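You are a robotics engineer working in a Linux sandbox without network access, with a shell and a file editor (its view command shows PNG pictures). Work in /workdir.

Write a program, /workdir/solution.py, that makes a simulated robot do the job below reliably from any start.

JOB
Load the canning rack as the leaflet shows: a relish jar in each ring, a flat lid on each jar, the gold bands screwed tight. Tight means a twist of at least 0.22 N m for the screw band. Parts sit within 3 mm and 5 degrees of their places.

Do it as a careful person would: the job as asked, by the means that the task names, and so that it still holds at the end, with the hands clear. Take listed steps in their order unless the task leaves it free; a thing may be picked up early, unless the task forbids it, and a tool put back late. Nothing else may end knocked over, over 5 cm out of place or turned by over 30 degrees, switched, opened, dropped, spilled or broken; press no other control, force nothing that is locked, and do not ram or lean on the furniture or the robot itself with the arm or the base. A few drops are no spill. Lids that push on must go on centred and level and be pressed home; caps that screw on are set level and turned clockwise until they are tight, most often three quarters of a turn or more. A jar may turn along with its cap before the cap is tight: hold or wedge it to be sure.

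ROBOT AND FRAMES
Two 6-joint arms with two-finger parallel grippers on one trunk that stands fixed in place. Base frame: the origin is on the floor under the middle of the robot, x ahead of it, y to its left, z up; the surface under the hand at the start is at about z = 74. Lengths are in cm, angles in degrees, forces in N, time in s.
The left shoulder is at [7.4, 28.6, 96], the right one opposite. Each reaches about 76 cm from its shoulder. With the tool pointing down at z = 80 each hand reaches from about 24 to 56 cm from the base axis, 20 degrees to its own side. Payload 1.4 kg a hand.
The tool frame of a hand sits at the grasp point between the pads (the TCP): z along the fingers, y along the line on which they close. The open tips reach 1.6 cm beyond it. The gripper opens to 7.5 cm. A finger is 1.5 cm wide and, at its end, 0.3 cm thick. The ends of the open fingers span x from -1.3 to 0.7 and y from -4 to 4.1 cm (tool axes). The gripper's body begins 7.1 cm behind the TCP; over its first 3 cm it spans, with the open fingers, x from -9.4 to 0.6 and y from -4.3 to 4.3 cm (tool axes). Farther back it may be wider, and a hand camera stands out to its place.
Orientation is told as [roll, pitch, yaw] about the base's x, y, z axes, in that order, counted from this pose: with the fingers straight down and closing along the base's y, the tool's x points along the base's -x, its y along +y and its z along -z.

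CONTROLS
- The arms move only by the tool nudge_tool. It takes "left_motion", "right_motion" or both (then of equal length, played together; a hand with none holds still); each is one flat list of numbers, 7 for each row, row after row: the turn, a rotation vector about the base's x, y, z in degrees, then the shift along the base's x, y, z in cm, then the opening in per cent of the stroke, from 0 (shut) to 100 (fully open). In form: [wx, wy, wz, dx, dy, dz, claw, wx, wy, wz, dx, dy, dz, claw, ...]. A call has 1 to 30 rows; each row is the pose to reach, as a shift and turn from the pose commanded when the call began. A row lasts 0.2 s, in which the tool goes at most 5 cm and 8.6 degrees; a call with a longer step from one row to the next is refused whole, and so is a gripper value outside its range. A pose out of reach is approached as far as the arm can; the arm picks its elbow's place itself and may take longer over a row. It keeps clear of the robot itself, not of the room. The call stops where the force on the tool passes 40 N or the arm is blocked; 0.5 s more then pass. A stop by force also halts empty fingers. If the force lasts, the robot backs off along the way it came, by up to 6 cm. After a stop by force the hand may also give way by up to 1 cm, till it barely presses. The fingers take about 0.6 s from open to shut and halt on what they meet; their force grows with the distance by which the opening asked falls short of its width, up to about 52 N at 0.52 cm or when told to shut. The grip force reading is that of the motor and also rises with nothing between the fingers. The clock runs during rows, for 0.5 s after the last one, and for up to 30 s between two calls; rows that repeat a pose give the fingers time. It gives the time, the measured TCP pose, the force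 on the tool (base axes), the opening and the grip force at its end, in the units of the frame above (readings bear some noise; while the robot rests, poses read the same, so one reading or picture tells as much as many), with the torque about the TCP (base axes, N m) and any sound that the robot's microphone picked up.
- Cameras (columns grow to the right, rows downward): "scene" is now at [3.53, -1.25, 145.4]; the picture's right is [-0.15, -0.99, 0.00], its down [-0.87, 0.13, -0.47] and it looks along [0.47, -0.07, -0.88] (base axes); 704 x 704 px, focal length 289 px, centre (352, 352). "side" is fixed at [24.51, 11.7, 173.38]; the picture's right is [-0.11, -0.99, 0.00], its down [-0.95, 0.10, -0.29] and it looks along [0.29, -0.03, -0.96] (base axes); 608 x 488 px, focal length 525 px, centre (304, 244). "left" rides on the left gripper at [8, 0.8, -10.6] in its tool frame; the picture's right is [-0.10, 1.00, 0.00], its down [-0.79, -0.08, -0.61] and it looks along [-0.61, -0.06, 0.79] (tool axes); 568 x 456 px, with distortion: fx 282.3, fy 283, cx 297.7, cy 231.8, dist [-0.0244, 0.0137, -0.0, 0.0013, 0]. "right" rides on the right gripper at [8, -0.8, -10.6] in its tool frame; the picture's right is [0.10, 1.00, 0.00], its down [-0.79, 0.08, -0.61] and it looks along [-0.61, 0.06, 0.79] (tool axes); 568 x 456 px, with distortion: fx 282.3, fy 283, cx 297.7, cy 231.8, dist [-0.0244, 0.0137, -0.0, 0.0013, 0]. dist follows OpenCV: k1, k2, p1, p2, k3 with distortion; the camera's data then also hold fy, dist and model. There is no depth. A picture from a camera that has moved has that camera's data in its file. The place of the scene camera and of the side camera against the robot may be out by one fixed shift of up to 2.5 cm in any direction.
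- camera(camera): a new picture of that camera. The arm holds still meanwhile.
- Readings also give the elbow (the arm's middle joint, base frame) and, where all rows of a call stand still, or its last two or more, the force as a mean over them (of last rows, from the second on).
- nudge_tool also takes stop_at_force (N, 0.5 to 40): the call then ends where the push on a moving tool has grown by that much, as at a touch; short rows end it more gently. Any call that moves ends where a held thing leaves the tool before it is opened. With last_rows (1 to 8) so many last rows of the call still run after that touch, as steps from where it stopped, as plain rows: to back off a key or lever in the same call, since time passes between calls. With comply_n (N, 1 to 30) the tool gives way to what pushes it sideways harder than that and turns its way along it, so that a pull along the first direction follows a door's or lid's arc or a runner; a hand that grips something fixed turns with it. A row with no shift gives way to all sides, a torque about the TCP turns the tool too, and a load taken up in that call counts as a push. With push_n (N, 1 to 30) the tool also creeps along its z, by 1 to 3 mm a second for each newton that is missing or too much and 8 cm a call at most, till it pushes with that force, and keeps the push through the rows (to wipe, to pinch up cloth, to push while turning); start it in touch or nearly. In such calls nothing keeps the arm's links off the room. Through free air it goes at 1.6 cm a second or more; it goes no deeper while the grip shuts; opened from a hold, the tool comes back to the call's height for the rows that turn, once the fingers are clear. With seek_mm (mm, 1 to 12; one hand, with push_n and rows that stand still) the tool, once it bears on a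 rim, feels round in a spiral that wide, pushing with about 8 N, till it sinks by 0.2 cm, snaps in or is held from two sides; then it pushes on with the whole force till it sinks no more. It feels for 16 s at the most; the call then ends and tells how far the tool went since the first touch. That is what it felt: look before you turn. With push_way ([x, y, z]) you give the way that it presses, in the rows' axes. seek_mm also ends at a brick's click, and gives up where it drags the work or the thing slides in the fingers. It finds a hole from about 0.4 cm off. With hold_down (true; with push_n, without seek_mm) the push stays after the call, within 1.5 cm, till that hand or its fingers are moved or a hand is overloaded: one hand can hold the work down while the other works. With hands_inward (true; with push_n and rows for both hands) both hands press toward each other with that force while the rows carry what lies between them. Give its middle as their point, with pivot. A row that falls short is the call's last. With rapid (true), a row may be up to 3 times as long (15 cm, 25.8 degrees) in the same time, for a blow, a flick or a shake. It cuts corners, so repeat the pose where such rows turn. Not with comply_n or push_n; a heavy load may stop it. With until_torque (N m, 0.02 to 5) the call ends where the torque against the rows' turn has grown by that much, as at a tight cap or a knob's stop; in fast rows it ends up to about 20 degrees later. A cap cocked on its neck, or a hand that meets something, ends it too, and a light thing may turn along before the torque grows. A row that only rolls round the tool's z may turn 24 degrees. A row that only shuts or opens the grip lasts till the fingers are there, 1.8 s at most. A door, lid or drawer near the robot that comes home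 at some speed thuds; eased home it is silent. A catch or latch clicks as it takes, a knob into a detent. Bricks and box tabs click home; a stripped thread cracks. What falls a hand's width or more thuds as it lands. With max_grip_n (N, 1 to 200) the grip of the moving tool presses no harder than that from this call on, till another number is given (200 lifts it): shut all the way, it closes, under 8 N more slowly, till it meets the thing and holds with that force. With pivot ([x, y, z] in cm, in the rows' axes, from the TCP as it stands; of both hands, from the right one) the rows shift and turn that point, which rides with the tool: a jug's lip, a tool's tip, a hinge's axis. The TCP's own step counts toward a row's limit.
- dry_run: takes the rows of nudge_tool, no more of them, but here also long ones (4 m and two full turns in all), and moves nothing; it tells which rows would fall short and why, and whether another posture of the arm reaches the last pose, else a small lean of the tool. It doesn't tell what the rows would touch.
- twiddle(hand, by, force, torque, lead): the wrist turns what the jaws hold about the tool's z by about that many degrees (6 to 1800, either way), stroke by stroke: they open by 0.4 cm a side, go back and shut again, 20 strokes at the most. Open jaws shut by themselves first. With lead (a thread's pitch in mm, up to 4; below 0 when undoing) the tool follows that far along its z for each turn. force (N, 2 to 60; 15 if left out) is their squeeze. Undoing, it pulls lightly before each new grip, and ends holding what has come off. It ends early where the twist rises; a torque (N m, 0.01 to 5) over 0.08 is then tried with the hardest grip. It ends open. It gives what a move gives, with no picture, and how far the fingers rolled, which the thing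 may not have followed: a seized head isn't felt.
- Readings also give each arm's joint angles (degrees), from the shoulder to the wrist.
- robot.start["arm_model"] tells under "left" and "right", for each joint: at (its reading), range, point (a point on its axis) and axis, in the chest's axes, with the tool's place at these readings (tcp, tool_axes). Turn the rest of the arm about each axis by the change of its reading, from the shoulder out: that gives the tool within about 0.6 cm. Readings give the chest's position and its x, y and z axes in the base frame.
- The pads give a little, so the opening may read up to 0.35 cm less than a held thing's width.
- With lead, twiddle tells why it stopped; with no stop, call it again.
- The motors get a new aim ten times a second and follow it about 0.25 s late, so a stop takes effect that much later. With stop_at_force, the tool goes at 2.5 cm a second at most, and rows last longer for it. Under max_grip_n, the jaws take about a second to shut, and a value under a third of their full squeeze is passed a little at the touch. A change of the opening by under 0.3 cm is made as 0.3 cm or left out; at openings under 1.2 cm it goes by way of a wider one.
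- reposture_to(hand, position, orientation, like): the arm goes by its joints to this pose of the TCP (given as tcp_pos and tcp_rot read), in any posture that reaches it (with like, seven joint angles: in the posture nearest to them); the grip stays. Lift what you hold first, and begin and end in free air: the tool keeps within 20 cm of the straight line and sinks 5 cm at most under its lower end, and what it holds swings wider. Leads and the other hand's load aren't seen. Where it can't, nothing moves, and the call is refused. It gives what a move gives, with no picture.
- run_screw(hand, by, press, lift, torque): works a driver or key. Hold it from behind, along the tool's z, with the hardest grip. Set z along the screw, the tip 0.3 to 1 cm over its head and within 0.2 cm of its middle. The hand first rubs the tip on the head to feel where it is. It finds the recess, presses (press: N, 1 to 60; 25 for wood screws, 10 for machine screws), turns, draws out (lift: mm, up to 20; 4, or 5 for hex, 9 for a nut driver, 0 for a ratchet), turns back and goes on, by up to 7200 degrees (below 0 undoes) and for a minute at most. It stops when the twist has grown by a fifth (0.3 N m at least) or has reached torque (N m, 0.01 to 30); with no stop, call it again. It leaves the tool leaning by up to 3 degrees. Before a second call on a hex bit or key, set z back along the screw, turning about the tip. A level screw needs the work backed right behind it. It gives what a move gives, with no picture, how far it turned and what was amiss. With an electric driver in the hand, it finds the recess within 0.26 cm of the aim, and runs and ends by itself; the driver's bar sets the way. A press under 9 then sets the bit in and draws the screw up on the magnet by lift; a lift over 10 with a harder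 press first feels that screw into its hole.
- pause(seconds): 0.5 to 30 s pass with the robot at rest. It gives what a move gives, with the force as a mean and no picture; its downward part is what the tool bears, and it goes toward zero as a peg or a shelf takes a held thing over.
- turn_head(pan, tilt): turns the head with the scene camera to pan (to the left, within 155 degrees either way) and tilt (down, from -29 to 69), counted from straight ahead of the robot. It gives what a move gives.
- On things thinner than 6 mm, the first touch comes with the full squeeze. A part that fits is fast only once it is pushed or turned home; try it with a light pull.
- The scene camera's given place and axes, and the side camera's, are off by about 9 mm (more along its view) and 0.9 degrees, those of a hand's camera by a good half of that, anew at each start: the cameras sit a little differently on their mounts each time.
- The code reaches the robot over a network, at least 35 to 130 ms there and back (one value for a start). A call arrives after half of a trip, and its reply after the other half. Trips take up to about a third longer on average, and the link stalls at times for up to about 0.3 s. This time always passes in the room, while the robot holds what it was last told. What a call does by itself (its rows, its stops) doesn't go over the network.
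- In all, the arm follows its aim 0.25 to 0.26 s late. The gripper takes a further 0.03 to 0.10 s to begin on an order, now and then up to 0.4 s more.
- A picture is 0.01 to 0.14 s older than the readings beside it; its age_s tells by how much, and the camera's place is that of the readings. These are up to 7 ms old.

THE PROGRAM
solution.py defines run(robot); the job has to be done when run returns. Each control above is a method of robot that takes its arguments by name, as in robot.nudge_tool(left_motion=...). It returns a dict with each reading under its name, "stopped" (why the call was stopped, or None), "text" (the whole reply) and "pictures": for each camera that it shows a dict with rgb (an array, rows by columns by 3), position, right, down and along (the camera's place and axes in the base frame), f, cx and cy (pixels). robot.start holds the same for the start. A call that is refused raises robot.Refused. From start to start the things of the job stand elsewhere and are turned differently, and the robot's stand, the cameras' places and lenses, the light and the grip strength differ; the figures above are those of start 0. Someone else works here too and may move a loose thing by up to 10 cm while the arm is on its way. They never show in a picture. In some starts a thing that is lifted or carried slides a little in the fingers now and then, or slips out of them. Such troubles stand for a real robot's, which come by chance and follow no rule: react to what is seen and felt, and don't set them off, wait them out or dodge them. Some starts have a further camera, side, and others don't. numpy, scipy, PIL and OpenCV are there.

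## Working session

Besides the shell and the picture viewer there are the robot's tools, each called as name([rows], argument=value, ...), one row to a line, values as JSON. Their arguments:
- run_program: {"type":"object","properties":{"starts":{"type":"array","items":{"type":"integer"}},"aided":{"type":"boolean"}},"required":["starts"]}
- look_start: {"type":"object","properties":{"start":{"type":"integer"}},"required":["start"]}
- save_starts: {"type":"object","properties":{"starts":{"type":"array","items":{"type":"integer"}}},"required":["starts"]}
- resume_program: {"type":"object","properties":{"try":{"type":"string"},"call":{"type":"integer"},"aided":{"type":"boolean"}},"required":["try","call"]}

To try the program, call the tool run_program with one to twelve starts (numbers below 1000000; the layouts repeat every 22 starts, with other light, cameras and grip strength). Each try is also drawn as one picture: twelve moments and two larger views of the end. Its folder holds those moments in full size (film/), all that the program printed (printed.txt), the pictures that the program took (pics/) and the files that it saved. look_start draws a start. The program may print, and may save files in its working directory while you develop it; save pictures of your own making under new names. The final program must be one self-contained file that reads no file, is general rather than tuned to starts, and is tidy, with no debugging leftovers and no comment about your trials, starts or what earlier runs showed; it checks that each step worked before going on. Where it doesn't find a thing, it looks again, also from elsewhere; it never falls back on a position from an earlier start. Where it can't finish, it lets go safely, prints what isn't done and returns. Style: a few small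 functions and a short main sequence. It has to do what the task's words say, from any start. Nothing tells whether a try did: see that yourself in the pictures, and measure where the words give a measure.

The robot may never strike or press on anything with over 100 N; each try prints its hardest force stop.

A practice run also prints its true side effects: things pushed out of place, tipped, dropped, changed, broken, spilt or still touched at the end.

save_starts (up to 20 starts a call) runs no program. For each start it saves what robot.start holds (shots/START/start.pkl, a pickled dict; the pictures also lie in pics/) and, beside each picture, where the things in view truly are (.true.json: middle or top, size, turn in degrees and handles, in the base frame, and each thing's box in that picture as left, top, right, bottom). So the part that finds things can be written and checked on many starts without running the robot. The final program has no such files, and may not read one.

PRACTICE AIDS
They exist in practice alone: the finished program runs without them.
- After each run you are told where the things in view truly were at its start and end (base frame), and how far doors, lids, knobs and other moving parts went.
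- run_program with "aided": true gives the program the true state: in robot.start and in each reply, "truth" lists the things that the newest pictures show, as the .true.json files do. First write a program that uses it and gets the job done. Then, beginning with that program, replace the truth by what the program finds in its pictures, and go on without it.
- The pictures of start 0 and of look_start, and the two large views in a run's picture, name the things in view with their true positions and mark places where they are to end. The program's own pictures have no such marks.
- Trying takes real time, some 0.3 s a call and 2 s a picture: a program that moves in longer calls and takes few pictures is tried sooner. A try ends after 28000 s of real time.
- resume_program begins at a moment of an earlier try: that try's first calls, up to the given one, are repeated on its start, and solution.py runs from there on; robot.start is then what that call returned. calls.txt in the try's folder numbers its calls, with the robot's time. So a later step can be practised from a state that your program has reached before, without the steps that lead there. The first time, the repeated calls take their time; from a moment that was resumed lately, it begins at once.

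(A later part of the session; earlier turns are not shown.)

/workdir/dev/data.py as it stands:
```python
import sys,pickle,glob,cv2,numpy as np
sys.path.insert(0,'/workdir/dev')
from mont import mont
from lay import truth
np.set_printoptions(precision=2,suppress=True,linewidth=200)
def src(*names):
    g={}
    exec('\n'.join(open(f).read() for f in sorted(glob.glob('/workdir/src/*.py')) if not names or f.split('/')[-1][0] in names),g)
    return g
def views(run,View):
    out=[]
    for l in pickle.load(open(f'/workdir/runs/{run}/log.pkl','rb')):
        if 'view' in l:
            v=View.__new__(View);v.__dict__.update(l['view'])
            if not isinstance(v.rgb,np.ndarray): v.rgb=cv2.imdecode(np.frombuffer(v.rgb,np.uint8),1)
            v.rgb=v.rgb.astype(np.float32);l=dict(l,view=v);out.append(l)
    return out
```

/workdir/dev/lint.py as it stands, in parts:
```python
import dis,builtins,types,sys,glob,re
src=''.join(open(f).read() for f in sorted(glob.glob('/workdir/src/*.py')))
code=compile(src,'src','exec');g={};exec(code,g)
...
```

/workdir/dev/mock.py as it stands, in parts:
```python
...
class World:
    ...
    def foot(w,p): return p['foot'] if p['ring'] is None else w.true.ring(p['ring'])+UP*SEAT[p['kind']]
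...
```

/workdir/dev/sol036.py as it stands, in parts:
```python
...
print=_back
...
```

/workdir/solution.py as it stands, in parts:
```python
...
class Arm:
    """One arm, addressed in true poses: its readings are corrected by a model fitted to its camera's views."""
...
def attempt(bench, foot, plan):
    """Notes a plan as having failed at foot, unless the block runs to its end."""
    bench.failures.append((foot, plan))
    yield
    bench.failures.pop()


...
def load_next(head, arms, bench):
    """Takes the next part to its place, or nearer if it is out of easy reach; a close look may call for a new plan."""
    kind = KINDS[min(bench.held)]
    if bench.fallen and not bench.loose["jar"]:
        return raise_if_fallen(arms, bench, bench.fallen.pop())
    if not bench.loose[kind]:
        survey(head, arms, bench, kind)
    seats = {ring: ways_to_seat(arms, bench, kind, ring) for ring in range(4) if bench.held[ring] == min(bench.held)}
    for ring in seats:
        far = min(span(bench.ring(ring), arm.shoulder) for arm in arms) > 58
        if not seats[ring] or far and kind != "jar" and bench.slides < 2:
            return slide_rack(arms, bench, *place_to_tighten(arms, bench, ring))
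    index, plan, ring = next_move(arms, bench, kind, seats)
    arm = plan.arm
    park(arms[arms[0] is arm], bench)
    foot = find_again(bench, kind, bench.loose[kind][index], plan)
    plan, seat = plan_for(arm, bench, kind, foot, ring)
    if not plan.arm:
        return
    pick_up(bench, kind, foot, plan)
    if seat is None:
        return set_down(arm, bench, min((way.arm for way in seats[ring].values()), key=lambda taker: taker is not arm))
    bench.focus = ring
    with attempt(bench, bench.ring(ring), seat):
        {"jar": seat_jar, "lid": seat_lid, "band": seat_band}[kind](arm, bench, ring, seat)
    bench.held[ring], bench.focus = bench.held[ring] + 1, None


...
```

```bash
cd /workdir; cp solution.py dev/sol058.py; python3 - <<'E'
import glob
old="    foot = find_again(bench, kind, bench.loose[kind][index], plan)\n"
new="    with attempt(bench, bench.loose[kind][index], plan):\n        foot = find_again(bench, kind, bench.loose[kind][index], plan)\n"
n=0
for f in glob.glob('src/*.py'):
    s=open(f).read()
    if old in s:
        open(f,'w').write(s.replace(old,new));n+=1
print(n)
E
cat src/*.py > dev/sol059.py; diff dev/sol058.py dev/sol059.py
cp dev/sol059.py solution.py; cat >> solution.py <<'E'


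import time
_t0, _load, _again, _look = time.time(), load_next, find_again, Arm.look


def find_again(bench, kind, foot, plan):
    print("look at", kind, foot.round(1), plan.arm.name, plan.pitch, round(plan.heading), round(time.time() - _t0), flush=True)
    return _again(bench, kind, foot, plan)


def _timed(arm, *a, **k):
    if time.time() - _t0 > 560:
        raise RuntimeError("test cut short: time")
    return _look(arm, *a, **k)


Arm.look = _timed


def load_next(head, arms, bench):
    _load(head, arms, bench)
    print("held", bench.held, round(time.time() - _t0), flush=True)
    if min(bench.held) > 0:
        raise RuntimeError("test cut short: all jars are in")
E
python3 -c "import solution"
```

```text
1
1475c1475,1476
<     foot = find_again(bench, kind, bench.loose[kind][index], plan)
---
>     with attempt(bench, bench.loose[kind][index], plan):
>         foot = find_again(bench, kind, bench.loose[kind][index], plan)
```

```bash
cd /workdir; python3 - <<'E'
s=open('solution.py').read()
s=s.replace('    if time.time() - _t0 > 560:\n','    _n.append(1)\n    if time.time() - _t0 > 600 or len(_n) > 85:\n').replace('import time\n_t0','import time\n_n = []\n_t0')
open('solution.py','w').write(s)
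E
python3 -c "import solution" && tail -28 solution.py | head -8
```

```text
        print(f"not done in ring {ring + 1}:", ", ".join((*KINDS, "tightening", "last check")[stage:]))


import time
_n = []
_t0, _load, _again, _look = time.time(), load_next, find_again, Arm.look
```

run_program(starts=[252], aided=true)

```text
start 252: the program crashed; ended at 368 s after 166 calls; force stops 0; side effects: none; picture: runs/059_start252/film.png
truly, at the start (base frame, cm): canning rack middle [54.2, 3.5, 76.6], turned -144.0 degrees; relish jar middle [59.6, 31.1, 77.9], turned 160.0 degrees; flat lid middle [29.1, 0.0, 76.4], turned -143.0 degrees; relish jar middle [69.1, 26.8, 77.9], turned 153.0 degrees; flat lid middle [22.3, -5.2, 76.4], turned -143.0 degrees; relish jar middle [75.6, 14.1, 77.9], turned -43.0 degrees; flat lid middle [34.2, -6.7, 76.4], turned -143.0 degrees; relish jar middle [79.6, 23.7, 77.9], turned 77.0 degrees; flat lid middle [27.4, -11.9, 76.4], turned -143.0 degrees; screw band middle [37.3, 14.6, 74.7], turned -32.0 degrees; screw band middle [40.4, -15.0, 74.7], turned 121.0 degrees; screw band middle [49.8, -19.7, 74.7], turned -132.0 degrees; screw band middle [33.2, -20.9, 74.7], turned 59.0 degrees; peg board middle [28.2, -5.9, 75.1], turned -143.0 degrees; white pizza box lid flap middle [21.6, -24.4, 74.1], turned to 0.0 degrees (shut 90.0, open 0.0); white pizza box lid middle [14.1, -31.9, 74.1], turned to 0.0 degrees (shut 90.0, open 0.0)
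truly, at the end (base frame, cm): canning rack middle [54.2, 3.5, 76.6], turned -144.0 degrees; relish jar middle [60.9, 2.2, 78.7], turned 132.0 degrees; flat lid middle [29.1, 0.0, 76.4], turned -143.0 degrees; relish jar middle [53.1, -3.3, 78.7], turned 150.0 degrees; flat lid middle [22.3, -5.2, 76.4], turned -143.0 degrees; relish jar middle [55.2, 10.0, 78.7], turned -53.0 degrees; flat lid middle [34.2, -6.7, 76.4], turned -143.0 degrees; relish jar middle [47.5, 4.4, 78.7], turned 46.0 degrees; flat lid middle [27.4, -11.9, 76.4], turned -143.0 degrees; screw band middle [37.3, 14.6, 74.7], turned -32.0 degrees; screw band middle [40.4, -15.0, 74.7], turned 121.0 degrees; screw band middle [49.8, -19.7, 74.7], turned -132.0 degrees; screw band middle [33.2, -20.9, 74.7], turned 59.0 degrees; peg board middle [28.2, -5.9, 75.1], turned -143.0 degrees; white pizza box right lid wing middle [21.5, -38.8, 74.1], turned to 0.0 degrees (shut 90.0, open 0.0); white pizza box lid flap middle [21.6, -24.4, 74.1], turned to 0.0 degrees (shut 90.0, open 0.0)
truly, parts that move: white pizza box lid flap turns from 90 (shut) to 0 (open) degrees: 0 at the start, 0 to 0 on the way, 0 at the end; white pizza box lid turns from 90 (shut) to 0 (open) degrees: 0 at the start, 0 to 0 on the way, 0 at the end; white pizza box right lid wing turns from 90 (shut) to 0 (open) degrees: 0 at the start, 0 to 0 on the way, 0 at the end
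look at jar [68.7 27.1 74. ] left 40 -3 51
the jar is not where it was
look at jar [59.5 31.4 74. ] left 40 1 155
held [0, 0, 0, 1] 184
look at jar [68.7 27.1 74. ] left 45 -33 186
held [0, 0, 1, 1] 213
look at jar [75.4 14.6 74. ] left 58 -13 215
held [0, 0, 1, 1] 243
look at jar [58. 23. 74.] left 20 -8 244
held [1, 0, 1, 1] 268
look at jar [79.1 24.  74. ] left 68 -5 268
held [1, 0, 1, 1] 297
look at jar [58. 27. 74.] left 20 -3 298
held [1, 1, 1, 1] 324
Traceback (most recent call last):
  File "solution.py", line 1788, in run
    return work(head, arms, bench)
  File "solution.py", line 1770, in work
    load_next(head, arms, bench)
    ~~~~~~~~~^^^^^^^^^^^^^^^^^^^
  File "solution.py", line 1822, in load_next
    raise RuntimeError("test cut short: all jars are in")
RuntimeError: test cut short: all jars are in
```

```bash
cd /workdir; cp dev/sol058.py solution.py
```

```text
(no output)
```

```bash
cd /workdir; cat src/*.py > solution.py; diff dev/sol058.py solution.py; python3 dev/lint.py; tail -5 solution.py; grep -n "open(\|truth\|pickle\|import " solution.py; (cd dev; timeout 200 python3 mock.py 10 2>&1 | tail -8); cmp <(cat src/*.py) solution.py && echo clean
```

```text
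1475c1475,1476
<     foot = find_again(bench, kind, bench.loose[kind][index], plan)
---
>     with attempt(bench, bench.loose[kind][index], plan):
>         foot = find_again(bench, kind, bench.loose[kind][index], plan)
unused ['run']
Arm unused []
Bench unused []
View unused []
Head unused []
long []
    if bench:
        with contextlib.suppress(Trouble, robot.Refused):
            clear_hands(arms, bench)
    for ring, stage in enumerate(bench.held if bench else [0] * 4):
        print(f"not done in ring {ring + 1}:", ", ".join((*KINDS, "tightening", "last check")[stage:]))
5:import collections
6:import contextlib
7:import copy
8:import functools
9:import itertools
11:import cv2
12:import numpy as np
13:from scipy.ndimage import distance_transform_edt, map_coordinates
14:from scipy.optimize import least_squares
15:from scipy.spatial import cKDTree
16:from scipy.spatial.transform import Rotation, Slerp
10 OK [4, 4, 4, 4] [3, 3, 3, 3] 1011s 431 calls cpu 45 home 1 relay x2 | slidel20(6,-30) | slidel20(7,30) {}
clean
```

View /workdir/runs/059_start252/film.png

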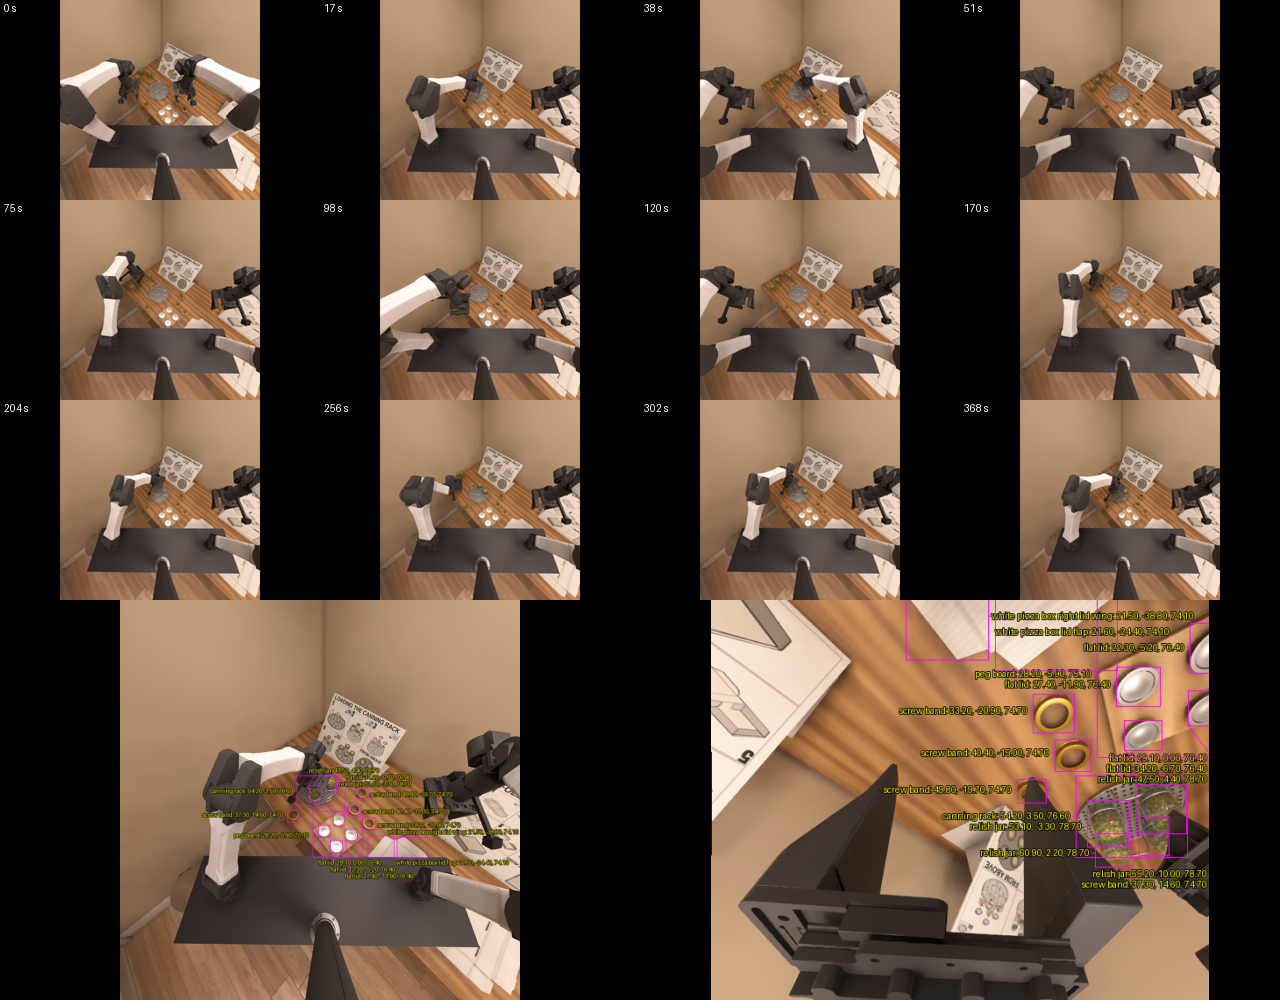

